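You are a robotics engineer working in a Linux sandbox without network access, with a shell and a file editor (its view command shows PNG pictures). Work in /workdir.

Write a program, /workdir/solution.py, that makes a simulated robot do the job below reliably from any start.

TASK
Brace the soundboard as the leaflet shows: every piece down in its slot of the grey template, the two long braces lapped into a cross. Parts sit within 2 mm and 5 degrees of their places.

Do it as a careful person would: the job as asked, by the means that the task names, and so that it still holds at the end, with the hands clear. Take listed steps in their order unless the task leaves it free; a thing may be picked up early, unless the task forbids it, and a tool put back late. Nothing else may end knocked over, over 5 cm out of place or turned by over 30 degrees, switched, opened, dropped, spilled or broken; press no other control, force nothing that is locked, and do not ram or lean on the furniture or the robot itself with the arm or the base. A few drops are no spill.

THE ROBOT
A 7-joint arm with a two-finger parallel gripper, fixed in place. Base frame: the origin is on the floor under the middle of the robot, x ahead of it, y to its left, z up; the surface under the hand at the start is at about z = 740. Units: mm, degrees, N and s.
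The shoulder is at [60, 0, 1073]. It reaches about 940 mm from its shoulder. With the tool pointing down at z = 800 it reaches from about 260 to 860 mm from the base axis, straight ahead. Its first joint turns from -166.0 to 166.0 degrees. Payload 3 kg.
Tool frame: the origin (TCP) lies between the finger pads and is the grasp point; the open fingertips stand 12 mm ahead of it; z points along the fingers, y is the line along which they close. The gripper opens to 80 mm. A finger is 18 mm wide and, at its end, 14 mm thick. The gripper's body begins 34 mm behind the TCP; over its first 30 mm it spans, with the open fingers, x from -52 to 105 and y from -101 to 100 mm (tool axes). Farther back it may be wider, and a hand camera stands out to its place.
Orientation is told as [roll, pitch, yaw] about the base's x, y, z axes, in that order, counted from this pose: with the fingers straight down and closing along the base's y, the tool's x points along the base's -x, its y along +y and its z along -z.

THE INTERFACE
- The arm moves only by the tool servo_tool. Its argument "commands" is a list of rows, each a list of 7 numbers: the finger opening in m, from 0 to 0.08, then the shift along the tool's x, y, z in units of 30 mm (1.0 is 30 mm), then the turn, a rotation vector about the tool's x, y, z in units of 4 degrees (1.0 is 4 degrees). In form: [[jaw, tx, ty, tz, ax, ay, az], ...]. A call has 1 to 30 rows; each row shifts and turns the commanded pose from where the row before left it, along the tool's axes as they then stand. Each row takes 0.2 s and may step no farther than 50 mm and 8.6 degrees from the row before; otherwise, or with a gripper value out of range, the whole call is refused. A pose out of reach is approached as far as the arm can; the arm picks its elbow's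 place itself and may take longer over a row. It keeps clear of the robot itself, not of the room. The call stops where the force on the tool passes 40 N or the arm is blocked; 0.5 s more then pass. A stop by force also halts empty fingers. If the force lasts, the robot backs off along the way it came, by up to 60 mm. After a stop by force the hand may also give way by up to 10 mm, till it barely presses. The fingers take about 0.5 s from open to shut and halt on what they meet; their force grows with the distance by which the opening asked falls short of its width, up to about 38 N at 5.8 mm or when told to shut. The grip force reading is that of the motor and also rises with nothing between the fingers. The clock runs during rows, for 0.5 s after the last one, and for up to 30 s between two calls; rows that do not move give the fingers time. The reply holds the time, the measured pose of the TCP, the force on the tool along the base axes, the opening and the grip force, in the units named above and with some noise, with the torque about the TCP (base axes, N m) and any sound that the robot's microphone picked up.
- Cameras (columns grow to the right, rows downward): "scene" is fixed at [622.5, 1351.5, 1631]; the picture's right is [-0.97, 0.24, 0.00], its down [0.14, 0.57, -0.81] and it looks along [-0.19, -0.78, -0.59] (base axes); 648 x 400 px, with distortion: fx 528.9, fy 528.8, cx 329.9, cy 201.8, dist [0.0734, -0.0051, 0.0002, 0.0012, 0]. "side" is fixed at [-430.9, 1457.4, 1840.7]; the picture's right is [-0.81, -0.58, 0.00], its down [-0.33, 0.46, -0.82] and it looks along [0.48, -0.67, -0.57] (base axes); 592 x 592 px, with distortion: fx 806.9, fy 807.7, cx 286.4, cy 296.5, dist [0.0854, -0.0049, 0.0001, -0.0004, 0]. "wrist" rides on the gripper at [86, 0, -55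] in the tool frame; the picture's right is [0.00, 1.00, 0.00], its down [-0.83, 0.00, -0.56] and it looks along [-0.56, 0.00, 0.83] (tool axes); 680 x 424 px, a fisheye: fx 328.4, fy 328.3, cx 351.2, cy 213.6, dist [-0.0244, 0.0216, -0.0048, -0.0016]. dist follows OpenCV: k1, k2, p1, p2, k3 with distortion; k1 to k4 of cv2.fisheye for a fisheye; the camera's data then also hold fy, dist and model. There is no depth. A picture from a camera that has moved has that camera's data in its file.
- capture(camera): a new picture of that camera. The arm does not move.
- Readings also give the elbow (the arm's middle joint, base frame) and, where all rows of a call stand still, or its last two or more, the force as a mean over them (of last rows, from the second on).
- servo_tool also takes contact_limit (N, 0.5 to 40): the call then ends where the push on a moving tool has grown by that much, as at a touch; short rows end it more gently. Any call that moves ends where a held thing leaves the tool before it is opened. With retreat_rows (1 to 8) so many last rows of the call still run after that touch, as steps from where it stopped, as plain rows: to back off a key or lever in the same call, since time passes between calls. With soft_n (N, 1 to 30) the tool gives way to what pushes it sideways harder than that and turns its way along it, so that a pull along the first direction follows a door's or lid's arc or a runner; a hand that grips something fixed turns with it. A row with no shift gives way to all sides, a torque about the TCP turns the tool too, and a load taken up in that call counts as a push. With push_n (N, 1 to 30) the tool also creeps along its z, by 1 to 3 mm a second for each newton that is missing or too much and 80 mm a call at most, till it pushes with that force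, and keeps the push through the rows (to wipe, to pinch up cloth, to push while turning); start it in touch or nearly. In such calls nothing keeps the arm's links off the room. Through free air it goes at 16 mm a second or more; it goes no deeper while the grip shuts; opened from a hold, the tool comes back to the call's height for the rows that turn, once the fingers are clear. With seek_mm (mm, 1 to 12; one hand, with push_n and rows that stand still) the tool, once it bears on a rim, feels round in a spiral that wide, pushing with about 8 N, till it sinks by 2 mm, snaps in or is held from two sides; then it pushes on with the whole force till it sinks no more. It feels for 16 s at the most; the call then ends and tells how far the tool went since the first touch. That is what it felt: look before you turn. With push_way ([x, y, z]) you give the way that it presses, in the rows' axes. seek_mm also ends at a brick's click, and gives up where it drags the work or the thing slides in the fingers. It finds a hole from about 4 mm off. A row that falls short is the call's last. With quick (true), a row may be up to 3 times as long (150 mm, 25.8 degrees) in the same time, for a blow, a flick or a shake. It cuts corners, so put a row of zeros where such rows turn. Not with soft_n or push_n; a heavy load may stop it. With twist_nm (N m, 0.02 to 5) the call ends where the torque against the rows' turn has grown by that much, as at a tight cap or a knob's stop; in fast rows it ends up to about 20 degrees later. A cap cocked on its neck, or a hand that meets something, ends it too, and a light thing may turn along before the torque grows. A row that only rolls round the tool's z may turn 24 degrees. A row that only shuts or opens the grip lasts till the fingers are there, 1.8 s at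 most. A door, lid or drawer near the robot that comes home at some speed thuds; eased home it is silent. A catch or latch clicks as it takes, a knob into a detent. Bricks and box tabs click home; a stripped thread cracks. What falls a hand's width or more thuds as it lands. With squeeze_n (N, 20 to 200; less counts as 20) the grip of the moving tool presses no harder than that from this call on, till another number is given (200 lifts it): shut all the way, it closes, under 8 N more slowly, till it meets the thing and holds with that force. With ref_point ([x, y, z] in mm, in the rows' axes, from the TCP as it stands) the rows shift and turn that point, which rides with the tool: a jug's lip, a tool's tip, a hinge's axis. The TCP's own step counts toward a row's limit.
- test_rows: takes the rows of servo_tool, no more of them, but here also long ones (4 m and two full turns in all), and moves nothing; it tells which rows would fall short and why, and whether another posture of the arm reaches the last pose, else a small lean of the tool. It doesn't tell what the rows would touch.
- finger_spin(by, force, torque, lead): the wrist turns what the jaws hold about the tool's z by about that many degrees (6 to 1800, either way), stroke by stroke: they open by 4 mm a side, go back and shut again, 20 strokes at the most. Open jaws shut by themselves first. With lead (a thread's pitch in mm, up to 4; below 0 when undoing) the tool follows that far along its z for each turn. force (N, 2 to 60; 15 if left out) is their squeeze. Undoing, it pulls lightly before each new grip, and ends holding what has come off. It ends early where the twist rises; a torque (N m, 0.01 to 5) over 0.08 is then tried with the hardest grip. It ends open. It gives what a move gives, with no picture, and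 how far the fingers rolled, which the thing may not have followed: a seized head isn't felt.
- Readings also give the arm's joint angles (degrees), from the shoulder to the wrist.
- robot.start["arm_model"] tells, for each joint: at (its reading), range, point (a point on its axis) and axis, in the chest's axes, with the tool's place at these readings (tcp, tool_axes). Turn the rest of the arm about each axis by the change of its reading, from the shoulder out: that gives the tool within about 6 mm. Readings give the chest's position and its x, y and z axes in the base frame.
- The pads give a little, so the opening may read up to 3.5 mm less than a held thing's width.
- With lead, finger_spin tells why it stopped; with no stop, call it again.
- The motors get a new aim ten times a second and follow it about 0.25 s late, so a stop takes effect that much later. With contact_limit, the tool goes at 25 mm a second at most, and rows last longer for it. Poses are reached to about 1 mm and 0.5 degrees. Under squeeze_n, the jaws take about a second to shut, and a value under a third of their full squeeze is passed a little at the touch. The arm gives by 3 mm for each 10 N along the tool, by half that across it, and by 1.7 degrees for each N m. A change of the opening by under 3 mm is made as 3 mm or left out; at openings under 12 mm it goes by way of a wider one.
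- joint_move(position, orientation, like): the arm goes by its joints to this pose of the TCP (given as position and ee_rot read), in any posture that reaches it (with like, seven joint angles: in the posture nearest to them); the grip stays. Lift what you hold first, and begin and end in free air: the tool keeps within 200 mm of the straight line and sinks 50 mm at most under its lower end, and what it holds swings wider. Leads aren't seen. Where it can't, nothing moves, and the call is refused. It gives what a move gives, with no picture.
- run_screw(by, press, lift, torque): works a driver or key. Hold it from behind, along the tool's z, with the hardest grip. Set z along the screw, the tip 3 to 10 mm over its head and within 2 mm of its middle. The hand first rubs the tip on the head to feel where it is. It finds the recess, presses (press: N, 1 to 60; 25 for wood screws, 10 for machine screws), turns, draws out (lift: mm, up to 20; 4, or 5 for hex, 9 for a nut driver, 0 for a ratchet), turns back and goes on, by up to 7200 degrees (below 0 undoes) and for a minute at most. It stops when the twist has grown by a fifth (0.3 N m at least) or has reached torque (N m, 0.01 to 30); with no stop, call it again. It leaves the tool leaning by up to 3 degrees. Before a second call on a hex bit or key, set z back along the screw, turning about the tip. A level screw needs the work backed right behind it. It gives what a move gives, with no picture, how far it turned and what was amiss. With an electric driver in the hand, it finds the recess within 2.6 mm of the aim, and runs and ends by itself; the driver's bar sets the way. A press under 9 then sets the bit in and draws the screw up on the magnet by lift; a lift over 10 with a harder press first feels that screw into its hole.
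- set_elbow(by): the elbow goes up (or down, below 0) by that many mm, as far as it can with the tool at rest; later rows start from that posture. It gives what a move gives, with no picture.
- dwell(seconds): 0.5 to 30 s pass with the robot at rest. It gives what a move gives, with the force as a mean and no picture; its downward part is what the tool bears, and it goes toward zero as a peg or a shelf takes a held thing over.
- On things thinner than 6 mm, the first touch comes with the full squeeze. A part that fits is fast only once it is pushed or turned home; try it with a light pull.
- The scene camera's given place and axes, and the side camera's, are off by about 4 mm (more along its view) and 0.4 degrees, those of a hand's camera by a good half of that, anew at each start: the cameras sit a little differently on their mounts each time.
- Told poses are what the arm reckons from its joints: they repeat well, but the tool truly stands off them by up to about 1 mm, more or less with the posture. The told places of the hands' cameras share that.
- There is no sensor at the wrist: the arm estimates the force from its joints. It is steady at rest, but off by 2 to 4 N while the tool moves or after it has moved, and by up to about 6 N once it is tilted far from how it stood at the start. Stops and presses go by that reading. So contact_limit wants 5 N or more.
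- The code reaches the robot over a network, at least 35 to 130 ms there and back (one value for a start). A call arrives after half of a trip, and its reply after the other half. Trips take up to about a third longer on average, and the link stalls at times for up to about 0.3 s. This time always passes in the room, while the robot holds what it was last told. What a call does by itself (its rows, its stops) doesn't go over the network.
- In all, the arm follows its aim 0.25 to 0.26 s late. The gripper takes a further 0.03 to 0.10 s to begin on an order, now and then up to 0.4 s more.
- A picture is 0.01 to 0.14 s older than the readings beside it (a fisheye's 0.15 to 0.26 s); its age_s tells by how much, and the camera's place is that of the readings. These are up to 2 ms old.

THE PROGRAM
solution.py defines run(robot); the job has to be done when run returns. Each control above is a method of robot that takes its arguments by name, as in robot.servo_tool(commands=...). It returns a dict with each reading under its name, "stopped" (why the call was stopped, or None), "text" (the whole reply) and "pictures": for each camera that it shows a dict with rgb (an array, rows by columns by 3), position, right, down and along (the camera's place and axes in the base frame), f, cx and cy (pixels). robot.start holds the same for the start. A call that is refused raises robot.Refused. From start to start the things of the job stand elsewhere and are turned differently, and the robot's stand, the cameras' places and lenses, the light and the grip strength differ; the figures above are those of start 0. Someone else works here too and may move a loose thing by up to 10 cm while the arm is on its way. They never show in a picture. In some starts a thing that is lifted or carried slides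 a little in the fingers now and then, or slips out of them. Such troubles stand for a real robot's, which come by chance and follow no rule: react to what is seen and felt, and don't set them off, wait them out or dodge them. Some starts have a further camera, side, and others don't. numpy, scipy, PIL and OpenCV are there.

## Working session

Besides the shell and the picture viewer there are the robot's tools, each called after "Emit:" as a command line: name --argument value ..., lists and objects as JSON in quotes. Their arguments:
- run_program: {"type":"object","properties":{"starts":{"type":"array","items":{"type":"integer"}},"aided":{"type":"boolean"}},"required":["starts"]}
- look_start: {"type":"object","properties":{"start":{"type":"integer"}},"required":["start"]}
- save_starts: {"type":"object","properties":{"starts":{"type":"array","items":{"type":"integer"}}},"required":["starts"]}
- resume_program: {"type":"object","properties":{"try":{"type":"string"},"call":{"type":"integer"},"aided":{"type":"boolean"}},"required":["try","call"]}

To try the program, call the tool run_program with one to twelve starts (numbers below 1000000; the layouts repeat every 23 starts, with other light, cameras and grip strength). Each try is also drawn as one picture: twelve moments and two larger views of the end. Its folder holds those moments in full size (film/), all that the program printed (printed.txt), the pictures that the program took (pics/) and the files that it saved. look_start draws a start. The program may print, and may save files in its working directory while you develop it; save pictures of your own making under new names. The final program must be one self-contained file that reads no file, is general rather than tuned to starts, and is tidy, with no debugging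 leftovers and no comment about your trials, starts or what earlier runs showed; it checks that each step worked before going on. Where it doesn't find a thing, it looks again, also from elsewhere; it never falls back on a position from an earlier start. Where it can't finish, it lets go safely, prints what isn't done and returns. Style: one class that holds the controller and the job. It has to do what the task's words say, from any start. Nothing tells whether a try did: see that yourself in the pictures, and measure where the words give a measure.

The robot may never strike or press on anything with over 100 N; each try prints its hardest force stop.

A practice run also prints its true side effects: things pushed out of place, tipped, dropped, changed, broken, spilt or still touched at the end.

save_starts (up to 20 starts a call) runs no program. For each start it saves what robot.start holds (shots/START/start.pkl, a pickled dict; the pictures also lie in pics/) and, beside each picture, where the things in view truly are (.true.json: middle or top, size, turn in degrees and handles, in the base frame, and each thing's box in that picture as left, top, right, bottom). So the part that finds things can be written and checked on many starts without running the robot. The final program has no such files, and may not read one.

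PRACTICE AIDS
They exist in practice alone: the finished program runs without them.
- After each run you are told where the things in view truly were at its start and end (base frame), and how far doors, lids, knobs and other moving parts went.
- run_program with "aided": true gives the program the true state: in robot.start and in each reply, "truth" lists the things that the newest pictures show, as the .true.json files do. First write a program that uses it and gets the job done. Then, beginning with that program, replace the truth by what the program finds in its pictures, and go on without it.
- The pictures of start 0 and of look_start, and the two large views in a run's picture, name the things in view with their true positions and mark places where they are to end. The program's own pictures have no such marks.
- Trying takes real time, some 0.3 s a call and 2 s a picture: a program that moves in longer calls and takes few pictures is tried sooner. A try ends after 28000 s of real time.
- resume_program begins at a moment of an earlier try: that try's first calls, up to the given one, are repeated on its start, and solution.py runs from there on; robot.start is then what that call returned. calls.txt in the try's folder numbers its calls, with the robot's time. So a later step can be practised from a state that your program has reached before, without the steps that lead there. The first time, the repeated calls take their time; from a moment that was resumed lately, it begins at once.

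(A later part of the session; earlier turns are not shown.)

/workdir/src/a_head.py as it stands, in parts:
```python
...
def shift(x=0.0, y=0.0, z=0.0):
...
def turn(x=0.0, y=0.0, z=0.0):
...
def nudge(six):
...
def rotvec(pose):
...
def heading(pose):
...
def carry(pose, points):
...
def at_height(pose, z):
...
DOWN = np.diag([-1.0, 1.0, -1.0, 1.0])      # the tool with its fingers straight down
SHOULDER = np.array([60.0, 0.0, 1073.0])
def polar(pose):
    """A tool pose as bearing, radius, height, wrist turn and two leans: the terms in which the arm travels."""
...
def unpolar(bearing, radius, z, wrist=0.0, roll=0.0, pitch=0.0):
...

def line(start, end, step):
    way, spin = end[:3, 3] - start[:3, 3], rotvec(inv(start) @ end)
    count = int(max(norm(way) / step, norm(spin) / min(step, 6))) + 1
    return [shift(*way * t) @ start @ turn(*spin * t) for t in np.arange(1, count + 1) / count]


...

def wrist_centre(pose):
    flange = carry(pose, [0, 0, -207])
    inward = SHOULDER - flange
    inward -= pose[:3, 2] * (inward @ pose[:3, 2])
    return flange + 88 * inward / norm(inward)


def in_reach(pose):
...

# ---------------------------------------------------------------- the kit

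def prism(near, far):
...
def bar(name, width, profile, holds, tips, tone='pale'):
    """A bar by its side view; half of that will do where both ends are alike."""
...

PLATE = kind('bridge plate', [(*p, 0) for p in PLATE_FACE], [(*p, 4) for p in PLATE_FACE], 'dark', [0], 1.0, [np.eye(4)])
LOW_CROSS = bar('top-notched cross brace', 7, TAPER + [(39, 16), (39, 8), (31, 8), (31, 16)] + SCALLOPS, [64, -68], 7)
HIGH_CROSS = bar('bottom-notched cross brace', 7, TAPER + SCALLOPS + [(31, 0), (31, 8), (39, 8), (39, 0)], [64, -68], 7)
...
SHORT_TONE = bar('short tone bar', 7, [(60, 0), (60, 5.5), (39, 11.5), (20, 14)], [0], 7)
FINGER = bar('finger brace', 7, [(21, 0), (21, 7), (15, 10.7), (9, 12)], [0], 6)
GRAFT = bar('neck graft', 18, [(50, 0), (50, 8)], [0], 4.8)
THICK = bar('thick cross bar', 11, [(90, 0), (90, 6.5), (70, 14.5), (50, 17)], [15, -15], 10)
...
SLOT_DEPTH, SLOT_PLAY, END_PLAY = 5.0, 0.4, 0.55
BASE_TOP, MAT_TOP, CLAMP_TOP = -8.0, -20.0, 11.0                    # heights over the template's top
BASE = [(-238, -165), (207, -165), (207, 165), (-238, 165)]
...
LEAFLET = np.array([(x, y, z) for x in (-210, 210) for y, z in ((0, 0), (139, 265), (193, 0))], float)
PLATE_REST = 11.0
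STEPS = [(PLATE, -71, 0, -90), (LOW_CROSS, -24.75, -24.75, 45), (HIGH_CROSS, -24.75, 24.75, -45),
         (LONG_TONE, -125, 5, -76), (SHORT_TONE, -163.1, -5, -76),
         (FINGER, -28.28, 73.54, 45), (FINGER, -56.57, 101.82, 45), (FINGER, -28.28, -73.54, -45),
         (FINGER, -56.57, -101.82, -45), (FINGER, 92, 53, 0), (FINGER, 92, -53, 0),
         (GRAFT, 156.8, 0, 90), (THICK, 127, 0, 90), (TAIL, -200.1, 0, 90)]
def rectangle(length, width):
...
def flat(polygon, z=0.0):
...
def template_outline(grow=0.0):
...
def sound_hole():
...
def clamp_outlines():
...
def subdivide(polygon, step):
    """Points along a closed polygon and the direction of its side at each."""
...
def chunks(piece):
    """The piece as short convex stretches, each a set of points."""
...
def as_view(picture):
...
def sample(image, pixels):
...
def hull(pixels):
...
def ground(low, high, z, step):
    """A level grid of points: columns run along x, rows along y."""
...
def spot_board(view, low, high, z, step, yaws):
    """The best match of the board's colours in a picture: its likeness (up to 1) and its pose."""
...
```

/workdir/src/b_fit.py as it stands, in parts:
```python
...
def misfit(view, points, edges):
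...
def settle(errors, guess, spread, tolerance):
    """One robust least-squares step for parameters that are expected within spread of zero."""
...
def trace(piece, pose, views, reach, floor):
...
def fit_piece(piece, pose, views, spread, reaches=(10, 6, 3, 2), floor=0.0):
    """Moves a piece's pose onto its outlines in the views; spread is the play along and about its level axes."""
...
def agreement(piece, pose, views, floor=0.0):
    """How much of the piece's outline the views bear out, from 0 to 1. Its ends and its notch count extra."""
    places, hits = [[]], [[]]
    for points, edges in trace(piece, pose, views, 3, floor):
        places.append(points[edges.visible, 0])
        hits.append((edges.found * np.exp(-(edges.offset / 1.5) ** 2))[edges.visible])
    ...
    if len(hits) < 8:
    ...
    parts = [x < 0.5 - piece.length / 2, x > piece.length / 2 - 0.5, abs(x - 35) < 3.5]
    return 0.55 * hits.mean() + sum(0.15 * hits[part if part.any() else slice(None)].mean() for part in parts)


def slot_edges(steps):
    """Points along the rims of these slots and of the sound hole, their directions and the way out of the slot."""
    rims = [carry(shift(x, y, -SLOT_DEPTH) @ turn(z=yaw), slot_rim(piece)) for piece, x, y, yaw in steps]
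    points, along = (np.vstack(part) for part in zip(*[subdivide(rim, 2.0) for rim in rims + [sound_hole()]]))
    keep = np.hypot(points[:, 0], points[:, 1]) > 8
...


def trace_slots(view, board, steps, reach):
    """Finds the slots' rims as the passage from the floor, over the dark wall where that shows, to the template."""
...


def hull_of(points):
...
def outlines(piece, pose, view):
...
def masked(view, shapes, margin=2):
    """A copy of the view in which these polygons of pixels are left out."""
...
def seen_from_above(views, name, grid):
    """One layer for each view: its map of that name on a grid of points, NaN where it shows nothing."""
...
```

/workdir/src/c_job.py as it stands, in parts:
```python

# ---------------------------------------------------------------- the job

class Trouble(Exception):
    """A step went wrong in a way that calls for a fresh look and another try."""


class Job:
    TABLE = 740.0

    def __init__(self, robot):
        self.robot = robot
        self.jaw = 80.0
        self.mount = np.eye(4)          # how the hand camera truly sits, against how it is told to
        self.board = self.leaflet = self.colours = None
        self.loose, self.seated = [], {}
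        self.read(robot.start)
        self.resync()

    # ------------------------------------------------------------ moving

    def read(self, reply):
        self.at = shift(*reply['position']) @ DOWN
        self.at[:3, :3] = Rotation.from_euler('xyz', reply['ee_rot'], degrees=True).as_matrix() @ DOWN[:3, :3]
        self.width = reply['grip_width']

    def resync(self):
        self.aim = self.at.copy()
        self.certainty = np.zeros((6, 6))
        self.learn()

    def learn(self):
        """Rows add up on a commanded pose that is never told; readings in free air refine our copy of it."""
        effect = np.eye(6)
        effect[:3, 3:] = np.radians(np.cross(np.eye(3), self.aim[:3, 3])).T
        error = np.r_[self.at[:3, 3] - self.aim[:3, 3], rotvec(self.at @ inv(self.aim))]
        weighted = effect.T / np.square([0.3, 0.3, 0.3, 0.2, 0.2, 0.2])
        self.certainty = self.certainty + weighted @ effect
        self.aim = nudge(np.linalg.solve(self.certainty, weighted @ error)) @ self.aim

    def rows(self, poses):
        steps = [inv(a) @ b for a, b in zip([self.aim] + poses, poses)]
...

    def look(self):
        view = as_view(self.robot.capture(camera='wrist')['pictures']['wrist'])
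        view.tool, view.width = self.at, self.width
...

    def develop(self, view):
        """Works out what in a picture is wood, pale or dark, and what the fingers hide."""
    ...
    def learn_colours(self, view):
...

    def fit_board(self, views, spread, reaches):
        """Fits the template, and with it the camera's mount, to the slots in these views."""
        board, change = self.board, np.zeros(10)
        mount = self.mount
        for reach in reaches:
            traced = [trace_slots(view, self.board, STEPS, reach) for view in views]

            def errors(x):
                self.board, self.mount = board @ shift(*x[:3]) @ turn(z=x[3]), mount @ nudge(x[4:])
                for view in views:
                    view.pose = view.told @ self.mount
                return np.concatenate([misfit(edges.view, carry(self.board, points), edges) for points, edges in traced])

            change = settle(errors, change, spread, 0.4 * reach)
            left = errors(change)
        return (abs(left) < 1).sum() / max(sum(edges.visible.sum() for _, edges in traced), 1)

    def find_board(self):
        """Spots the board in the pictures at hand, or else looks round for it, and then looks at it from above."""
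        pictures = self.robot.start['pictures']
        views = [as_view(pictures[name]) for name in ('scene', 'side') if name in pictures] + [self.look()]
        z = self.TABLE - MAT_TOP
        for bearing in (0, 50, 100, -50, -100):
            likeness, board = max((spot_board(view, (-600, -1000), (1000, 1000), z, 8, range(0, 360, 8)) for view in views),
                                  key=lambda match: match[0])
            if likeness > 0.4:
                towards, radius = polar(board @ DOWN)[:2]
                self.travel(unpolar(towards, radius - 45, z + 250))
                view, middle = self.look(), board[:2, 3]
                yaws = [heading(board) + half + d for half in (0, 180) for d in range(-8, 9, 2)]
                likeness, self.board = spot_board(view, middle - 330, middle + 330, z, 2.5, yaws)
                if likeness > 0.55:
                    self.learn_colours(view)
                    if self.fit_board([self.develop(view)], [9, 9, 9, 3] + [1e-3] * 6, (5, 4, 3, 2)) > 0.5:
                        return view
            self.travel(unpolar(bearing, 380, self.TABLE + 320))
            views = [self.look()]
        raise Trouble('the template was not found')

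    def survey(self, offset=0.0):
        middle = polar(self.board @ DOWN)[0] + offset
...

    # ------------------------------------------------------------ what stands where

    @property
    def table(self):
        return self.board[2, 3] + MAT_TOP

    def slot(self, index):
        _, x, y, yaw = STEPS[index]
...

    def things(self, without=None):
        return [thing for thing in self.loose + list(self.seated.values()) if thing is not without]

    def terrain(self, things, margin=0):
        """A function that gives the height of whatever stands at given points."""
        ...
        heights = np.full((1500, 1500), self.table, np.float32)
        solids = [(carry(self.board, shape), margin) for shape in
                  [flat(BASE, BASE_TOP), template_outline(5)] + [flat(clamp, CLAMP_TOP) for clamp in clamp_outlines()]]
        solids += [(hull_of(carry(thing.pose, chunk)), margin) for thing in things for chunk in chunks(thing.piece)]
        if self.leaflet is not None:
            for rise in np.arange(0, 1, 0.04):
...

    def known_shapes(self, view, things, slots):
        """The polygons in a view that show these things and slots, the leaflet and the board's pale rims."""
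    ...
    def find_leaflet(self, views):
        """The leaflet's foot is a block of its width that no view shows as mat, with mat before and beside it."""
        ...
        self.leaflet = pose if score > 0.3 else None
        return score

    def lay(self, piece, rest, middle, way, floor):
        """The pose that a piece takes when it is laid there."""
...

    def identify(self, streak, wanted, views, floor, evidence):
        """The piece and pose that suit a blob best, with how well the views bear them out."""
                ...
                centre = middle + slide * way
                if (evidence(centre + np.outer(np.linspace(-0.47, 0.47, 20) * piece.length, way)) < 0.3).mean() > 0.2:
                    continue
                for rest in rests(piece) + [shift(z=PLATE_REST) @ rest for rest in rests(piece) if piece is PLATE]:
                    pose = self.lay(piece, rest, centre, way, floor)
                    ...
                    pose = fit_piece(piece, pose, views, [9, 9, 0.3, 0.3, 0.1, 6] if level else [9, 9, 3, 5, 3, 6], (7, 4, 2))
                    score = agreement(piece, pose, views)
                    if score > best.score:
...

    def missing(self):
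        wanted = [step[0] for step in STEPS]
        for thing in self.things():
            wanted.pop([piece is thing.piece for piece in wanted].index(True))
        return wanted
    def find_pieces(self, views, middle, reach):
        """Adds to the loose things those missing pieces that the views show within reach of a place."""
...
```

View /workdir/view/a.png

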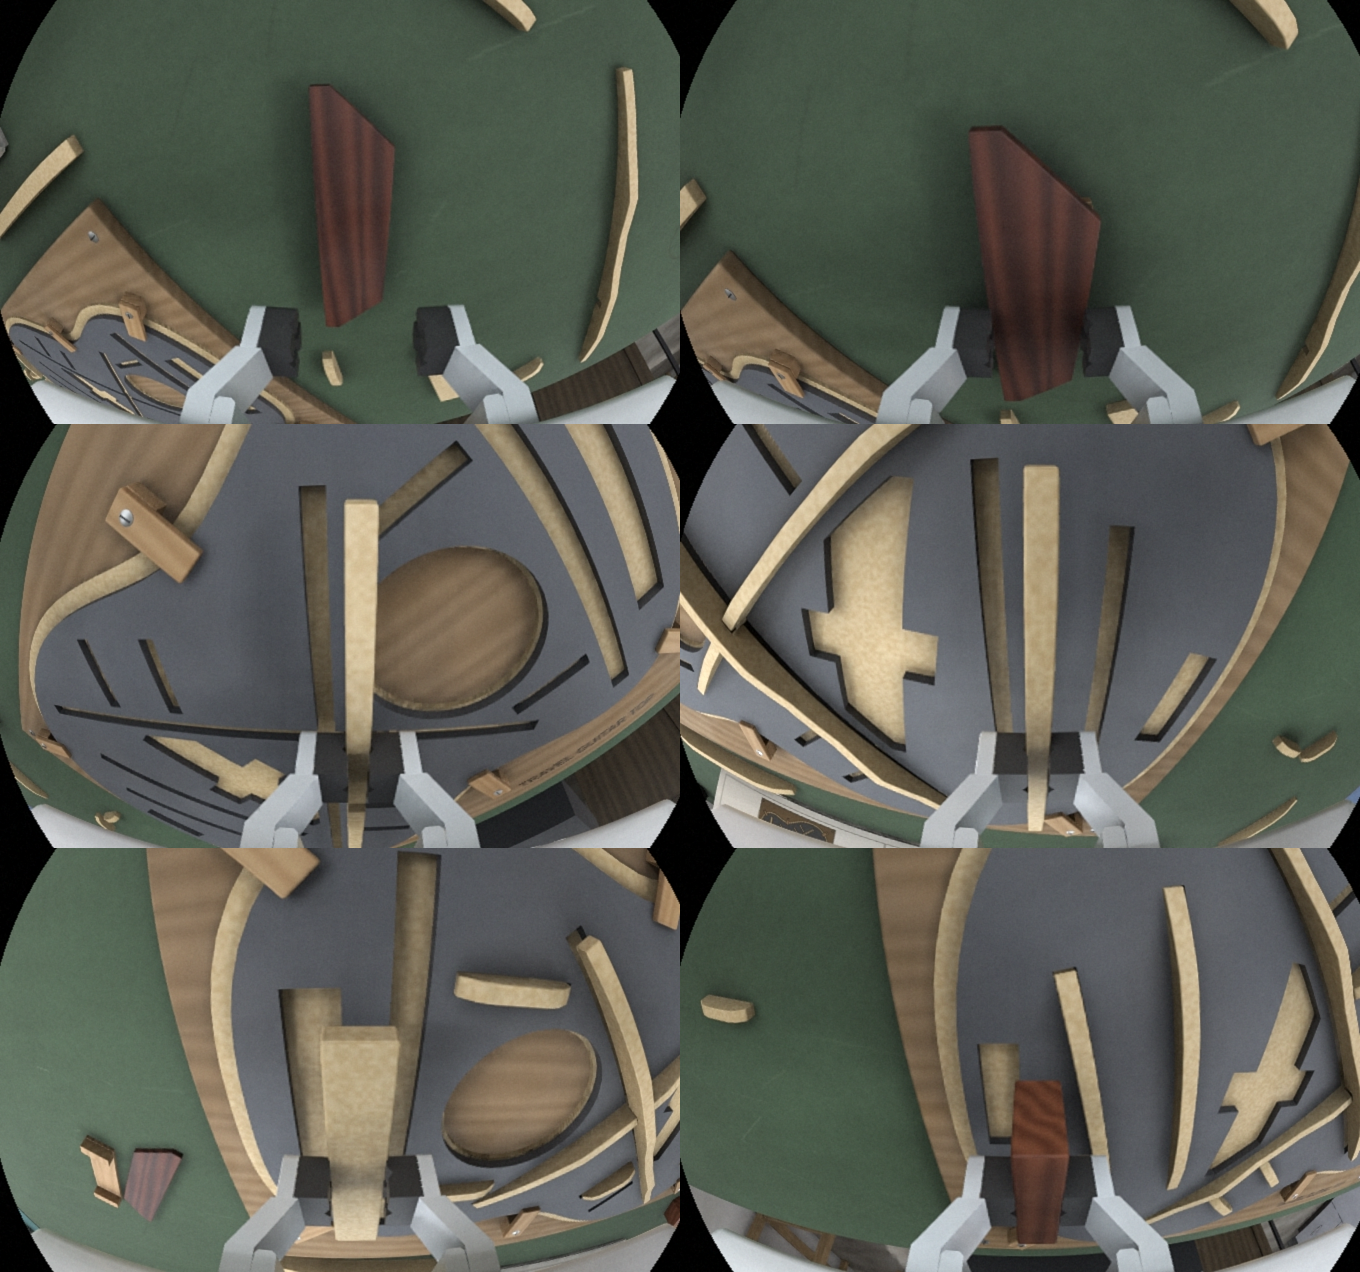

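```bash
cd /workdir && df -h . | tail -1 && python3 - <<'EOF'
p='/workdir/src/a_head.py'; s=open(p).read()
a=s.index('def line('); b=s.index('def wrist_centre')
s=s[:a]+'''def eased(steps):
    """The shares of a way of so many full steps at which to be, starting and ending gently."""
    index = np.arange(1, int(steps) + 4)
    speeds = np.minimum(np.minimum(index, index[::-1]), 3)
    return np.cumsum(speeds) / speeds.sum()


def line(start, end, step):
    way, spin = end[:3, 3] - start[:3, 3], rotvec(inv(start) @ end)
    return [shift(*way * t) @ start @ turn(*spin * t) for t in eased(max(norm(way) / step, norm(spin) / min(step, 6)))]


def arc(stations, step):
    """The poses along a way round the shoulder through stations in polar terms."""
    poses = []
    for a, b in zip(stations, stations[1:]):
        d = b - a
        way = norm([np.radians(d[0]) * max(a[1], b[1]), d[1], d[2]])
        spin = abs(d[0] + d[3]) + norm(d[4:]) + abs(d[3]) * np.radians(max(norm(a[4:]), norm(b[4:])))
        if way + spin > 0.01:
            poses += [unpolar(*(a + d * t)) for t in eased(max(way / step, spin / min(8, step / 4)))]
    return poses


'''+s[b:]
s=s.replace('''# ---------------------------------------------------------------- the kit
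''','''def hand_points(jaw):
    """Points on the fingers, the hand and the wrist, in the tool's frame."""
    finger = [(0, 12), (4, 12), (9, 12), (14, 12), (15, -4), (21, -14), (30, -24)]
    fingers = [(x, side * (jaw / 2 + y), z) for side in (1, -1) for x in (-9, -4.5, 0, 4.5, 9) for y, z in finger]
    body = subdivide(flat([(-52, -101), (105, -101), (105, 101), (-52, 101)]), 8)[0]
    wrist = [carry(turn(z=angle), (75, 0, z)) for angle in range(0, 360, 30) for z in (-160, -220, -280)]
    return np.vstack([fingers, body - [0, 0, 34], body / 2 - [0, 0, 34], body[::3] - [0, 0, 110], wrist])


def clearance(pose, points, floor):
    points = carry(pose, points)
    return (points[:, 2] - floor(points)).min()


# ---------------------------------------------------------------- the kit
''')
s=s.replace("'dark', [0], 1.0,","'dark', [0], 0.8,").replace("(9, 12)], [0], 6)","(9, 12)], [0], 6.2)").replace("[(50, 0), (50, 8)], [0], 4.8)","[(50, 0), (50, 8)], [0], 4.3)")
s=s.replace('''PLATE_REST = 11.0''','''PLATE_REST = bar('rest', 24, [(44, 0), (44, 11)], [], 0)''')
open(p,'w').write(s)
p='/workdir/src/b_fit.py'; s=open(p).read()
s=s.replace('''    places, hits = [[]], [[]]
    for points, edges in trace(piece, pose, views, 3, floor):
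''','''    places, hits, total = [[]], [[]], 0
    for points, edges in trace(piece, pose, views, 3, floor):
        total += len(points)
''').replace('''    return 0.55 * hits.mean() + sum(0.15 * hits[part if part.any() else slice(None)].mean() for part in parts)''','''    score = 0.55 * hits.mean() + sum(0.15 * hits[part if part.any() else slice(None)].mean() for part in parts)
    return score * min(1.0, 0.3 + 2 * len(hits) / total)''')
s=s.replace('''def slot_edges(steps):''','''def slot_edges(slots):''').replace('''for piece, x, y, yaw in steps]
    points, along = (np.vstack(part) for part in zip(*[subdivide(rim, 2.0) for rim in rims + [sound_hole()]]))''','''for piece, x, y, yaw in (STEPS[i] for i in slots)]
    points, along = (np.vstack(part) for part in zip(*[subdivide(rim, 1.5) for rim in rims]))''').replace("Points along the rims of these slots and of the sound hole, their","Points along the rims of these slots, their").replace("def trace_slots(view, board, steps, reach)","def trace_slots(view, board, slots, reach)").replace("slot_edges(steps)\n    world","slot_edges(slots)\n    world")
s+='''

def fit_slots(view, board, slots, spread, reaches):
    """The board's pose as this one view has it, turned about the first of the slots, and the share of rim found."""
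    pivot = board @ shift(*STEPS[slots[0]][1:3])
    local, change = inv(pivot) @ board, np.zeros(6)
    for reach in reaches:
        points, edges = trace_slots(view, pivot @ nudge(change) @ local, slots, reach)

        def errors(six):
            return misfit(view, carry(pivot @ nudge(six) @ local, points), edges)

        change = settle(errors, change, spread, 0.4 * reach)
    return pivot @ nudge(change) @ local, (abs(errors(change)) < 1).sum() / (edges.visible.sum() + 5)
'''
open(p,'w').write(s)

p='/workdir/src/c_job.py'; s=open(p).read()
look=s[s.index('    def look(self):'):s.index('    def fit_board')]
where=s[s.index('    # ------------------------------------------------------------ what stands where'):]
open('/workdir/src/c_job.py','w').write('''

# ---------------------------------------------------------------- the job

class Job:
    """The controller and the job. A step that goes wrong raises RuntimeError; it is then tried afresh."""

    def __init__(self, robot):
        self.robot = robot
        self.jaw = 80.0
        self.table = 740.0
        self.mount = np.eye(4)          # how the hand camera truly sits, against how it is told to
        self.board = self.leaflet = self.colours = self.bare = self.bench = None
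        self.loose, self.clutter, self.seated = [], [], {}
        self.held = self.grip = None    # the thing in the fingers and its pose in the tool's frame
        self.read(robot.start)
        self.resync()

    # ------------------------------------------------------------ moving

    def read(self, reply):
        self.at = shift(*reply['position']) @ DOWN
        self.at[:3, :3] = Rotation.from_euler('xyz', reply['ee_rot'], degrees=True).as_matrix() @ DOWN[:3, :3]
        self.width = reply['grip_width']

    def resync(self):
        self.aim = self.at.copy()
        self.certainty = np.zeros((6, 6))

    def learn(self):
        """Rows add up on a commanded pose that is never told; readings in free air refine our copy of it."""
        effect = np.eye(6)
        effect[:3, 3:] = np.radians(np.cross(np.eye(3), self.aim[:3, 3])).T
        error = np.r_[self.at[:3, 3] - self.aim[:3, 3], rotvec(self.at @ inv(self.aim))]
        weighted = effect.T / np.square([0.3, 0.3, 0.3, 0.2, 0.2, 0.2])
        self.certainty = self.certainty + weighted @ effect
        self.aim = nudge(np.linalg.solve(self.certainty, weighted @ error)) @ self.aim

    def send(self, poses, **options):
        """Runs the tool through these poses. Tells why it was stopped, if it was."""
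        for first in range(0, len(poses), 30):
            part = poses[first:first + 30]
            steps = [inv(a) @ b for a, b in zip([self.aim] + part, part)]
            rows = [[self.jaw / 1000, *(s[:3, 3] / 30).tolist(), *(rotvec(s) / 4).tolist()] for s in steps]
            reply = self.robot.servo_tool(commands=rows, **options)
            self.read(reply)
            if reply['stopped']:
                self.resync()
                if self.held and self.width < 3:
                    raise RuntimeError(f'the {self.held.piece.name} slipped out of the fingers')
                return reply['stopped']
            self.aim = part[-1]
        return None

    def move(self, poses, **options):
        """A move through free air that ends at rest."""
        stopped = self.send(poses + poses[-1:] * 2, **options)
        if stopped:
            raise RuntimeError(stopped)
        self.learn()

    def exactly(self, pose):
        """What to command for the tool to get to a pose nearby, given how far it now stands off its aim."""
        return shift(*(self.aim - self.at)[:3, 3]) @ pose

    def set_jaw(self, opening):
        self.jaw = float(np.clip(opening, 0, 80))
        self.send([self.aim] * 3)

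    def body(self):
        points = hand_points(max(self.jaw, self.width))
        return np.vstack([points, carry(self.grip, self.held.piece.points)]) if self.held else points

    def travel(self, goal):
        """Goes up as far as needed, round the shoulder, nearer to it where the leaflet is in the way, and down."""
        floor, body = self.terrain(self.things(), 9), self.body()
        start, end = polar(self.aim), polar(goal)
        routes = []
        for limit in sorted({min(r, max(start[1], end[1])) for r in (900, 700, 640, 580, 520, 440, 360)}):
            stations = np.array([start, start, end, end])
            stations[1:3, 1] = np.minimum(stations[1:3, 1], limit)
            poses = [self.aim] + arc(stations, 22)
            cruise = max(pose[2, 3] - clearance(pose, body, floor) for pose in poses) + (13 if self.held else 18)
            stations[:, 2] = np.maximum(stations[:, 2], cruise)
            overboard = self.held is not None and any(self.overboard(pose @ self.grip) for pose in poses)
            cost = cruise + 0.3 * len(poses) + 150 * overboard + 150 * any(pose[2, 3] < 0 for pose in poses)
            routes.append((cost, [start, *stations, end]))
        self.move(arc(min(routes, key=lambda route: route[0])[1], 24 if self.held else 44) + [goal])

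    def vantage(self, point, yaws, height):
        """A clear pose within reach that looks at a point, with the hand turned to one of these headings."""
        floor, body = self.terrain(self.things(), 4), hand_points(80)
        bearing, _, _, wrist, _, _ = polar(shift(*point) @ turn(z=heading(self.aim @ DOWN)) @ DOWN)
        for lean, extra in sorted(itertools.product((0, 10, 20, 30, 40, -15), (0, 25, 50, 90)), key=lambda o: abs(o[0]) + o[1] / 3):
            poses = [shift(*point) @ turn(z=bearing) @ turn(y=-lean) @ turn(z=yaw - bearing) @ shift(z=height + extra) @ DOWN
                     for yaw in yaws]
            poses = [pose for pose in poses if in_reach(pose) and clearance(pose, body, floor) > 10]
            if poses:
                return min(poses, key=lambda pose: abs(polar(pose)[3] - wrist))
        return None

    # ------------------------------------------------------------ looking

'''+look.replace('''    def look(self):
''','''    def look(self, pose=None):
        if pose is not None:
            self.travel(pose)
''')+'''    def fit_board(self, views, spread, reaches):
        """Fits the template, and with it the camera's mount, to the slots in these views. Gives the share of rim found."""
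        board, mount, change = self.board, self.mount, np.zeros(10)
        for reach in reaches:
            traced = [trace_slots(view, self.board, self.empty_slots(), reach) for view in views]

            def errors(x):
                self.board, self.mount = board @ shift(*x[:3]) @ turn(z=x[3]), mount @ nudge(x[4:])
                for view in views:
                    view.pose = view.told @ self.mount
                return np.concatenate([misfit(edges.view, carry(self.board, points), edges) for points, edges in traced])

            change = settle(errors, change, spread, 0.4 * reach)
            left = errors(change)
        return (abs(left) < 1).sum() / (sum(edges.visible.sum() for _, edges in traced) + 5)

    def find_board(self):
        """Spots the board in the pictures at hand, or else looks round for it, and then looks at it from above."""
        pictures = self.robot.start['pictures']
        views = [as_view(pictures[name]) for name in ('scene', 'side') if name in pictures] + [self.look()]
        z = self.table - MAT_TOP
        for bearing in (0, 50, 100, -50, -100, 0):
            likeness, board = max((spot_board(view, (-600, -1000), (1000, 1000), z, 8, range(0, 360, 8)) for view in views),
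                                  key=lambda match: match[0])
            if likeness > 0.4:
                towards, radius = polar(board @ DOWN)[:2]
                view, middle = self.look(unpolar(towards, radius - 45, z + 250)), board[:2, 3]
                yaws = [heading(board) + half + d for half in (0, 180) for d in range(-8, 9, 2)]
                likeness, self.board = spot_board(view, middle - 330, middle + 330, z, 2.5, yaws)
                if likeness > 0.55:
                    self.learn_colours(view)
                    if self.fit_board([self.develop(view)], [9, 9, 9, 3] + [1e-3] * 6, (5, 4, 3, 2)) > 0.4:
                        return view
                self.board = self.colours = None
            views = [self.look(unpolar(bearing, 380, self.table + 320))]
        raise RuntimeError('the template was not found')

    def survey(self, offset=0.0):
        middle = polar(self.board @ DOWN)[0] + offset
        stations = [(b, 316) for b in (-54, -18, 18, 54)] + [(b, 600) for b in (56, 28, 0, -28, -56)]
        return [self.look(unpolar(middle + bearing, radius, self.table + 320)) for bearing, radius in stations]

    def feel_template(self):
        """Touches a bare spot of the template with the shut fingers and gives its height."""
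        self.jaw = 0.0
        over = self.vantage(carry(self.board, (-32, 0, 0)), [heading(self.board) + 90, heading(self.board) - 90], 40)
        self.travel(over)
        self.move(line(over, shift(z=-14) @ over, 8))
        touched = self.send(line(self.aim, shift(z=-50) @ over, 0.8), contact_limit=6)
        height = self.at[2, 3] - 12
        self.move(line(self.aim, over, 8))
        self.jaw = 80.0
        if not touched:
            raise RuntimeError('the template was not felt where it was seen')
        return height

    def get_bearings(self):
        """Finds the board, the leaflet and the pieces, and measures on the way how the camera sits."""
        views = [self.find_board()]
        views += self.survey()
        self.table = self.board[2, 3] + MAT_TOP
        self.find_leaflet(views)
        spots = [(-40, 0, 0), (-70, 0, 90), (-10, 0, 180), (10, 10, 270)]
        poses = [self.board @ shift(x, y, 95) @ turn(z=yaw) @ DOWN for x, y, yaw in spots]
        close = [self.look(pose) for pose in sorted(filter(in_reach, poses), key=lambda pose: polar(pose)[3])]
        spread = [9, 9, 9, 3, 3, 3, 3, 0.5, 0.5, 0.5]
        self.fit_board(views[:1] + close, spread, (12, 10, 8, 6, 4))
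        if self.fit_board(views + close, spread, (4, 3, 2, 2)) < 0.4:
            raise RuntimeError('the slots were not made out')
        rise = shift(z=self.feel_template() - self.board[2, 3])
        self.board, self.mount = rise @ self.board, inv(close[0].told) @ rise @ close[0].pose
        self.table = self.board[2, 3] + MAT_TOP
        views = [self.develop(view) for view in views]
        self.find_leaflet(views)
        self.find_bench(views)
        self.find_pieces(views, self.board[:3, 3], 720)

''')
where=where.replace('''    @property
    def table(self):
        return self.board[2, 3] + MAT_TOP

''','').replace('''    def things(self, without=None):
        return [thing for thing in self.loose + list(self.seated.values()) if thing is not without]
''','''    def empty_slots(self):
        return [index for index in range(len(STEPS)) if index not in self.seated]

    def things(self, without=None):
        return [thing for thing in self.loose + self.clutter + list(self.seated.values()) if thing is not without]

    def overboard(self, pose):
        return cv2.pointPolygonTest(self.bench, tuple(pose[:2, 3]), True) < 15
''').replace('''        solids = [(carry(self.board, shape), margin) for shape in
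                  [flat(BASE, BASE_TOP), template_outline(5)] + [flat(clamp, CLAMP_TOP) for clamp in clamp_outlines()]]
        solids += [(hull_of(carry(thing.pose, chunk)), margin) for thing in things for chunk in chunks(thing.piece)]
''','''        solids = [(hull_of(carry(thing.pose, chunk)), margin) for thing in things for chunk in chunks(thing.piece)]
        solids.append((flat([carry(turn(z=angle), (115, 0, 0)) + SHOULDER for angle in range(0, 360, 20)], 900), 0))
        if self.board is not None:
            parts = [flat(BASE, BASE_TOP), template_outline(5)] + [flat(clamp, CLAMP_TOP) for clamp in clamp_outlines()]
            solids += [(carry(self.board, part), margin) for part in parts]
''').replace('''        return score

    def lay''','''
    def find_bench(self, views):
        """Notes where the mat lies bare and how far the table is known to reach."""
        step, low = 3.0, self.board[:2, 3] - 750
        grid = ground(low, low + 1500, self.table, step)
        bare = (np.nan_to_num(np.fmax.reduce(seen_from_above(views, 'mat', grid))) > 0.5).astype(np.uint8)
        bare = cv2.medianBlur(bare, 3)
        _, labels, boxes, _ = cv2.connectedComponentsWithStats(cv2.erode(bare, np.ones((3, 3), np.uint8)))
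        wide = np.isin(labels, 1 + np.flatnonzero(boxes[1:, 4] > 0.2 * boxes[1:, 4].max()))
        self.bench = hull(np.vstack([grid[wide][:, :2], carry(self.board, flat(BASE))[:, :2]]))
        self.bare = lambda points: sample(bare, (points[None, :, :2] - low) / step).all()

    def lay''').replace("shift(z=PLATE_REST)","shift(z=PLATE_REST.height)").replace('''        for thing in self.things():
            wanted.pop''','''        for thing in self.loose + list(self.seated.values()):
            wanted.pop''').replace("score = agreement(piece, pose, views)","score = agreement(piece, pose, views) - 0.08 * (pose[2, 2] < 0.7)")
open('/workdir/src/d_where.py','w').write(where)
EOF
sed -i 's/ + 150 \* any(pose\[2, 3\] < 0 for pose in poses)//' src/c_job.py
cat > src/e_work.py <<'EOF'

    # ------------------------------------------------------------ finding one piece

    def middle(self, thing):
        return carry(thing.pose, [0, 0, thing.piece.height / 2])

    def forget(self, thing):
        self.loose = [other for other in self.loose if other is not thing]

    def open_view(self, view, thing=None, slot=None):
        """The view without all that is known, but for this thing and this slot."""
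        return masked(view, self.known_shapes(view, self.things(thing), [i for i in self.empty_slots() if i != slot]))

    def search(self, place):
        """Looks from several sides at the surroundings of a place for whatever pieces are missing."""
        self.jaw = 80.0
        point, facing = np.r_[place[:2], self.table], heading(self.aim @ DOWN)
        poses = [self.vantage(point, [facing + yaw], 130) for yaw in (0, 90, 180, 270)]
        poses = sorted((pose for pose in poses if pose is not None), key=lambda pose: polar(pose)[3])
        if poses:
            self.find_pieces([self.look(pose) for pose in poses], point, 240)

    def choose(self, index):
        """The loose piece for a step: one that was dropped on the board, else the nearest that stands upright."""
        piece, slot = STEPS[index][0], self.slot(index)
        for offset in (None, 0, 12):
            if offset is not None:
                self.loose = []
                self.find_pieces(self.survey(offset), self.board[:3, 3], 720)
            suitable = [thing for thing in self.loose if thing.piece is piece]
            if suitable:
                return min(suitable, key=lambda thing: norm((thing.pose - slot)[:2, 3]) + 2000 * (self.middle(thing)[2] < self.table + 14))
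        raise RuntimeError(f'no {piece.name} was found')

    def side_view(self, pose, length):
        self.jaw = 80.0
        vantage = self.vantage(carry(pose, (0, 0, 0)), [heading(pose) + 90, heading(pose) - 90], 42 + length / 9)
        if vantage is None:
            raise RuntimeError('a piece lies where the hand cannot look at it')
        return self.look(vantage)

    def inspect(self, thing):
        """Looks at a loose piece from its side to make sure what it is and how it lies."""
        piece, middle = thing.piece, self.middle(thing)
        view = self.open_view(self.side_view(shift(*middle) @ turn(z=heading(thing.pose)), piece.length), thing)
        kinds = [LOW_CROSS, HIGH_CROSS] if piece.length == LOW_CROSS.length else [piece]
        way = thing.pose[:2, 0] / norm(thing.pose[:2, 0])
        found = self.identify((middle[:2], way, piece.length), kinds, [view], self.terrain(self.seated.values()))
        if found.score < 0.55:
            self.forget(thing)
            self.search(middle)
            raise RuntimeError(f'the {piece.name} was not where it had been seen')
        if found.piece is not piece:
            for other in self.loose:
                other.piece = piece if other.piece is found.piece else other.piece
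        thing.piece, thing.pose = found.piece, found.pose
        if found.piece is not piece:
            raise RuntimeError('it was the other cross brace')
        return view

    # ------------------------------------------------------------ planning

    def grips(self, piece):
        """The usual ways to hold a piece, as its poses in the tool's frame: the camera looks at its nearer end."""
        return [inv(shift(x, 0, piece.tips + 12) @ turn(z=flip) @ DOWN)
                for x in piece.holds for flip in ([0, 180] if x == 0 else [180 * (x > 0)])]

    def workable(self, tool, jaw, floor, gap):
        return in_reach(tool) and in_reach(tool @ shift(z=-40)) and clearance(tool, hand_points(jaw), floor) > gap

    def seat_for(self, index, grip, walls):
        """The piece's pose in its slot that the hand can reach with this grip, if any."""
        seats = [self.slot(index) @ twin for twin in STEPS[index][0].twins]
        seats = [seat for seat in seats if self.workable(shift(z=15) @ seat @ inv(grip), 40, walls, 0)]
        return min(seats, key=lambda seat: abs(polar(seat @ inv(grip))[3] - polar(self.aim)[3]), default=None)

    def usual_grip(self, index, pose, floor, walls):
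        """A usual grip with which a piece can be taken from this pose and put straight into its slot, if any."""
        piece = STEPS[index][0]
        grips = [grip for grip in self.grips(piece) if self.workable(pose @ inv(grip), piece.width + 7, floor, 0.3)
                 and self.seat_for(index, grip, walls) is not None]
        return min(grips, key=lambda grip: abs(polar(pose @ inv(grip))[3] - polar(self.aim)[3]), default=None)

    def any_grasp(self, thing, floor):
        """The least awkward tool pose that gets hold of a piece where the usual grips do not."""
        piece = thing.piece
        body = hand_points(piece.width + 7)
        places = np.arange(0, piece.length / 2 - 8, 7) if piece is not PLATE else np.arange(0, 34, 8)
        options = itertools.product(np.r_[places, -places[1:]], (0, 180), range(-18, 19, 3), range(-30, 31, 6))
        for x, flip, roll, pitch in sorted(options, key=lambda o: abs(o[0]) / 8 + 2.5 * abs(o[2]) + abs(o[3])):
            tool = thing.pose @ shift(x) @ turn(z=flip) @ turn(roll, pitch) @ shift(z=12) @ DOWN
            rise = max(1.2 - clearance(tool, body, floor), 1)
            top = piece.points[abs(piece.points[:, 0] - x) < 5, 2].max()
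            if rise + piece.width / 2 * np.sin(np.radians(abs(roll))) < top - 2.5:
                tool = shift(z=rise) @ tool
                if self.workable(tool, piece.width + 7, floor, 0.5):
                    return tool
        raise RuntimeError(f'the {piece.name} lies where the hand cannot take it')

    def parking_place(self, index):
        """A bare place on the mat nearby from which the held piece can be taken with a usual grip."""
        piece, now = self.held.piece, self.aim @ self.grip
        floor, walls = self.terrain(self.things(), 6), self.terrain([])
        room = ground((-piece.length / 2 - 12, -piece.width / 2 - 24), (piece.length / 2 + 13, piece.width / 2 + 25), 0, 4).reshape(-1, 3)
        places = ground(now[:2, 3] - 480, now[:2, 3] + 480, self.table, 24).reshape(-1, 3)
        options = itertools.product([place for place in places if self.bare(place[None])], range(-180, 180, 15))
        for place, spin in sorted(options, key=lambda o: norm(o[0] - now[:3, 3]) + 1.5 * abs(o[1])):
            pose = shift(*place) @ turn(z=heading(now) + spin)
            points = carry(pose, room)
            if self.bare(points) and floor(points).max() < self.table + 1 and 290 < polar(pose @ DOWN)[1] < 730:
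                if self.workable(shift(z=3) @ pose @ inv(self.grip), piece.width + 8, floor, 0):
                    if self.usual_grip(index, shift(z=1) @ pose, floor, walls) is not None:
                        return pose
        raise RuntimeError(f'there is no room to lay the {piece.name} down')

    # ------------------------------------------------------------ handling

    def pick(self, thing, tool, side_view):
        """Takes a piece with the tool at about this pose, after a last look along it."""
        piece, grip = thing.piece, inv(tool) @ thing.pose
        self.jaw = 80.0
        view = self.open_view(self.look(tool @ shift(z=-38)), thing)
        level = abs(thing.pose[2, 0]) < 0.005
        pose = fit_piece(piece, thing.pose, [view, side_view], [3, 3, 0.3, 0.2, 0.1, 2] if level else [3, 3, 3, 3, 3, 2])
        pose = fit_piece(piece, pose, [view], [0.5, 1, 0.1, 0.1, 0.05, 0.5], (4, 2, 2))
        if agreement(piece, pose, [view]) < 0.5:
            raise RuntimeError(f'the {piece.name} does not lie as it seemed to')
        thing.pose, tool = pose, pose @ inv(grip)
        self.set_jaw(piece.width + 7)
        self.move(line(self.aim, self.exactly(tool @ shift(z=-piece.height - 3)), 12))
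        if self.send(line(self.aim, self.exactly(tool), 3) + [self.exactly(tool)], contact_limit=9):
            raise RuntimeError(f'the fingers met something on the way to the {piece.name}')
        self.set_jaw(0)
        if abs(self.width - piece.width + 1) > 2.5:
            raise RuntimeError(f'the fingers did not close on the {piece.name}')
        grip = inv(self.at) @ pose                      # the jaws have centred it and turned its faces to theirs
        across = np.array([0, np.sign(grip[1, 1]), 0])
        along = grip[:3, 0] * [1, 0, 1] / norm(grip[::2, 0])
        grip[:3] = np.c_[along, across, np.cross(along, across), grip[:3, 3] * [1, 0, 1]]
        self.forget(thing)
        self.held, self.grip = thing, grip
        self.move(line(self.aim, shift(z=14) @ self.aim, 6))

    def let_go(self):
        """Takes the load off the fingers, opens them a little and draws them away."""
        piece, self.held = self.held.piece, None
        self.send(line(self.aim, at_height(self.aim, self.at[2, 3]), 2))
        self.set_jaw(max(piece.width + 5, 12.5))
        self.move(line(self.aim, self.aim @ shift(z=-piece.height - 12), 6))

    def lay_down(self, pose):
        """Lowers the held piece onto this place until it bears."""
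        thing, tool = self.held, pose @ inv(self.grip)
        self.travel(shift(z=16) @ tool)
        self.send(line(self.aim, self.exactly(shift(z=-2) @ tool), 1.2), contact_limit=8)
        thing.pose = pose
        self.let_go()
        self.loose.append(thing)

    def aim_at_slot(self, index, seat):
        """Holds the piece beside its slot and measures both in one picture. Gives the seat, or None if the piece slid."""
        piece = self.held.piece
        view = self.look(seat @ shift(0, self.best_side(index, seat), 21) @ inv(self.grip))
        held = SimpleNamespace(piece=piece, pose=self.at @ self.grip)
        open_view = self.open_view(view)
        pose = fit_piece(piece, held.pose, [open_view], [4, 1, 2, 0.3, 2, 1], (16, 10, 6, 3, 2))
        if abs(carry(pose, piece.corners) - carry(held.pose, piece.corners)).max() > 2.5:
            return None
        held.pose = fit_piece(piece, held.pose, [open_view], [1, 1, 0.05, 0.05, 0.03, 1], (6, 4, 2, 2))
        if agreement(piece, held.pose, [open_view]) < 0.5:
            return None
        self.grip = inv(self.at) @ held.pose
        view = masked(view, [shape for thing in self.things() + [held] for shape in outlines(thing.piece, thing.pose, view)], 3)
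        others = [i for i in self.empty_slots() if i != index]
        board, _ = fit_slots(view, self.board, [index] + others, [1.5, 1.5, 0.3, 0.05, 0.05, 0.4], (8, 5, 3))
        board, share = fit_slots(view, board, [index], [0.3, 0.3, 0.01, 0.01, 0.01, 0.1], (3, 2, 2))
        if share < 0.3:
            raise RuntimeError(f'the slot of the {piece.name} was not made out')
        return board @ inv(self.board) @ seat

    def best_side(self, index, seat):
        """How far to the side to hold the piece for its slot to show and its end to stand against bare template."""
        piece = self.held.piece
        return piece.width + 7

    def insert(self, index, seat):
        """Dips the piece's nearer end into the slot, slides it up to the slot's end and lowers the rest after it."""
        piece = self.held.piece
        depth = min(SLOT_DEPTH, piece.tips - 0.8) if piece is not PLATE else SLOT_DEPTH
        toe = np.sign(self.grip[0, 0]) * piece.length / 2
        tilt = np.degrees(3.5 / (2 * toe))
        give = 0 if piece is HIGH_CROSS else np.sign(toe)
        lap = 3 if piece is HIGH_CROSS else 0

        def tool(x, y, z, tilted):
            return seat @ shift(x + toe, y, z) @ turn(y=tilt * tilted) @ shift(-toe) @ inv(self.grip)

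        self.move(line(self.aim, self.aim @ shift(*(inv(self.aim) @ tool(0, 0, 21, 0))[:3, 3]), 8))
        twist = self.aim[:3, :3] @ self.at[:3, :3].T
        for x, y in [(0, 0), (0, 0.6), (0, -0.6), (0.7, 0), (-0.7, 0), (0.7, 0.6), (-0.7, -0.6), (0.7, -0.6), (-0.7, 0.6),
                     (0, 1.2), (0, -1.2), (1.4, 0), (-1.4, 0)]:
            stages = [tool(x - 1.2 * give, y, SLOT_DEPTH + lap + 2, 1), tool(x - 1.2 * give, y, SLOT_DEPTH - min(depth, 2.5), 1),
                      tool(x + 0.8 * give, y, SLOT_DEPTH - min(depth, 2.5), 1), tool(x + 0.6 * give, y, SLOT_DEPTH - depth, 0),
                      tool(x + 0.2 * give, y, SLOT_DEPTH - depth - 0.6, 0)]
            self.move(line(self.aim, self.exactly(stages[0]), 5))
            stages = [self.exactly(stage) for stage in stages]
            self.send([pose for a, b in zip([self.aim] + stages, stages) for pose in line(a, b, 1.2)] + stages[-1:], contact_limit=14)
            proud = (self.at - tool(x, y, SLOT_DEPTH - depth, 0))[2, 3]
            if proud < 1.2:
                return True
            self.move(line(self.aim, shift(z=SLOT_DEPTH + lap + 4 - proud) @ self.aim, 4))
        return False

    def check(self, index):
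        """Looks whether a piece lies in its slot with both ends down; one that rides on the rim counts as loose."""
        piece, slot = STEPS[index][0], self.slot(index)
        self.seated.pop(index, None)
        thing = SimpleNamespace(piece=piece, pose=slot)
        self.loose.append(thing)
        view = self.open_view(self.side_view(slot, piece.length), thing, index)
        rim = slot[2, 3] + min(SLOT_DEPTH, piece.height - 1)
        starts = [slot @ shift(z=(a + b) / 2) @ turn(y=np.degrees((a - b) / piece.length)) for a in (0, SLOT_DEPTH) for b in (0, SLOT_DEPTH)]
        poses = [fit_piece(piece, start, [view], [1.5, 0.5, 1, 0.2, 60 / piece.length, 0.3], (5, 3, 2), rim) for start in starts]
        thing.pose = max(poses, key=lambda pose: agreement(piece, pose, [view], rim))
        if agreement(piece, thing.pose, [view], rim) < 0.5:
            self.forget(thing)
            self.search(slot[:3, 3])
        elif (carry(thing.pose, rectangle(piece.length, 0))[:, 2] - slot[2, 3]).max() < 2.8:
            self.forget(thing)
            self.seated[index] = SimpleNamespace(piece=piece, pose=slot)
        return index in self.seated

    def recover(self):
        """Frees the hand after a trouble, and looks for a piece that it lost."""
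        lost = self.held and self.width < 3
        if lost:
            place, self.held = (self.at @ self.grip)[:3, 3], None
        if not self.held:
            self.set_jaw(max(self.width + 5, self.jaw, 12.5))
        self.move(line(self.aim, shift(z=30) @ self.aim, 8))
        if lost:
            self.search(place)

    # ------------------------------------------------------------ the steps

    def attempt(self, index):
        """Brings a step's piece one stage nearer to its slot."""
        if not self.held:
            thing = self.choose(index)
            side_view = self.inspect(thing)
            floor, walls = self.terrain(self.things(thing), 1.5 if thing.piece is not PLATE else 0), self.terrain([])
            if thing.pose[2, 2] < 0.7:
                raise RuntimeError('lying')
            if thing.piece is PLATE and abs(thing.pose[2, 3] - self.table - PLATE_REST.height) < 2 and not self.clutter:
                self.clutter.append(SimpleNamespace(piece=PLATE_REST, pose=at_height(thing.pose, self.table)))
            grip = self.usual_grip(index, thing.pose, floor, walls)
            self.pick(thing, self.any_grasp(thing, floor) if grip is None else thing.pose @ inv(grip), side_view)
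            seat = None if grip is None else self.seat_for(index, grip, walls)
            if seat is not None:
                seat = self.aim_at_slot(index, seat)
            if seat is not None and self.insert(index, seat):
                self.let_go()
                return self.check(index)
        self.lay_down(self.parking_place(index))
        return False

    def seat_piece(self, index):
        trouble = None
        for _ in range(10):
            try:
                if trouble:
                    self.recover()
                trouble = None
                if self.attempt(index):
                    return
            except RuntimeError as error:
                trouble = error
        raise RuntimeError(trouble or f'the {STEPS[index][0].name} did not go into its slot')

    def run(self):
        try:
            self.get_bearings()
            for index in range(len(STEPS)):
                self.seat_piece(index)
        except RuntimeError as error:
            print(f'Not finished: {error}. Not in their slots:', ', '.join(STEPS[i][0].name for i in self.empty_slots()))
        self.move(line(self.aim, shift(z=120) @ self.aim, 30))


def run(robot):
    Job(robot).run()
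EOF
sed -i 's/    def identify(self, streak, wanted, views, floor, evidence):/    def identify(self, streak, wanted, views, floor, evidence=None):/; s/                if (evidence(centre/                if evidence and (evidence(centre/' src/d_where.py
cat > src/z_dev.py <<'EOF'


import pickle, time, traceback
class Recorder:
    def __init__(s, robot):
        s.robot, s.start, s.Refused, s.log = robot, robot.start, robot.Refused, []
    def __getattr__(s, name):
        def call(**kw):
            r = getattr(s.robot, name)(**kw)
            q = {k: v for k, v in r.items() if k != 'text'}
            if q.get('pictures'):
                q['pictures'] = {n: dict(p, rgb=None) for n, p in q['pictures'].items()}
            s.log.append((name, kw, q))
            if r['stopped']: note('   stop:', r['stopped'][:90], 'z=%.1f w=%.1f' % (r['position'][2], r['grip_width']), r['force'])
            return r
        return call
NOTES, SNAPS = [], []
def note(*a): NOTES.append('%d ' % len(REC.log) + ' '.join(str(np.round(x, 2)) if isinstance(x, (float, np.ndarray, np.floating)) else str(x) for x in a))
def brief(x):
    if isinstance(x, np.ndarray) and x.shape == (4, 4): return '(%.1f %.1f %.1f %.1f)' % (*x[:3, 3], heading(x))
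    if hasattr(x, 'piece'): return x.piece.name + brief(x.pose) + ('%.2f' % x.score if hasattr(x, 'score') else '')
    if isinstance(x, (int, bool, float, np.bool_)) or x is None: return str(x)
    return '.'
def traced(name):
    f = getattr(Job, name)
    def g(self, *a):
        SNAPS.append((len(REC.log), name, pickle.dumps(([x for x in a if not hasattr(x, 'rgb') and not callable(x)] if name != 'find_pieces' else list(a[1:]), {k: v for k, v in vars(self).items() if k not in ('robot', 'bare')}))))
        try: r = f(self, *a)
        except RuntimeError as e:
            if name in ('attempt', 'get_bearings', 'recover'): note(name, 'TROUBLE', e)
            raise
        if name not in ('attempt',): note(name, *[brief(x) for x in a], '->', brief(r))
        if name == 'find_pieces': note('   missing', [p.name for p in self.missing()])
        return r
    setattr(Job, name, g)
for _n in 'attempt get_bearings recover find_pieces feel_template inspect any_grasp pick lay_down aim_at_slot insert check'.split(): traced(_n)
def run(robot):
    global REC
    np.set_printoptions(suppress=True, linewidth=200, precision=2)
    REC = Recorder(robot); j = Job(REC); t = time.process_time()
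    try: DEV(j) if 'DEV' in globals() else j.run()
    except Exception: print(traceback.format_exc()[-900:])
    print('calls', len(REC.log), 'cpu %.0f' % (time.process_time() - t), 'seated', len(j.seated))
    pickle.dump((dict(robot.start, pictures=None), REC.log, SNAPS), open('log.pkl', 'wb')); open('trace.txt', 'w').write('\n'.join(NOTES) + '\n')
EOF
python3 - <<'EOF'
p='/workdir/src/e_work.py'; s=open(p).read()
s=s.replace('''            proud = (self.at - tool(x, y, SLOT_DEPTH - depth, 0))[2, 3]
''','''            proud = (self.at - tool(x, y, SLOT_DEPTH - depth, 0))[2, 3]
            note('   tap', x, y, proud)  #DEV
''').replace('''        if abs(carry(pose, piece.corners)''','''        note('   in hand', (inv(held.pose) @ pose)[:3, 3], rotvec(inv(held.pose) @ pose), agreement(piece, pose, [open_view]))  #DEV
        if abs(carry(pose, piece.corners)''').replace('''        if share < 0.3:''','''        note('   grip', self.grip[:3, 3], 'slot', (inv(seat) @ board @ inv(self.board) @ seat)[:3, 3], heading(inv(self.board) @ board), share)  #DEV
        if share < 0.3:''').replace('''        if agreement(piece, thing.pose, [view], rim) < 0.5:''','''        note('   ends', carry(inv(slot) @ thing.pose, rectangle(piece.length, 0))[:2, 2], (inv(slot) @ thing.pose)[:2, 3], agreement(piece, thing.pose, [view], rim))  #DEV
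        if agreement(piece, thing.pose, [view], rim) < 0.5:''').replace('''        if found.score < 0.55:''','''        note('   side', brief(found) if found.score else 0)  #DEV
        if found.score < 0.55:''').replace('''        if agreement(piece, pose, [view]) < 0.5:''','''        note('   along', (inv(thing.pose) @ pose)[:3, 3], heading(inv(thing.pose) @ pose), agreement(piece, pose, [view]))  #DEV
        if agreement(piece, pose, [view]) < 0.5:''').replace("        twist = self.aim[:3, :3] @ self.at[:3, :3].T\n","")
open(p,'w').write(s)
EOF
cat > dev/build.sh <<'EOF'
#!/bin/sh
cd /workdir
if [ "$1" = final ]; then cat src/[a-y]_*.py | grep -v '#DEV$' > solution.py; else cat src/[a-z]_*.py $1 > solution.py; fi
python3 -m py_compile solution.py && wc -l solution.py
EOF
chmod +x dev/build.sh; dev/build.sh
```

```text
/dev/vda        252G  2.0G   80G   3% /
1226 solution.py
```

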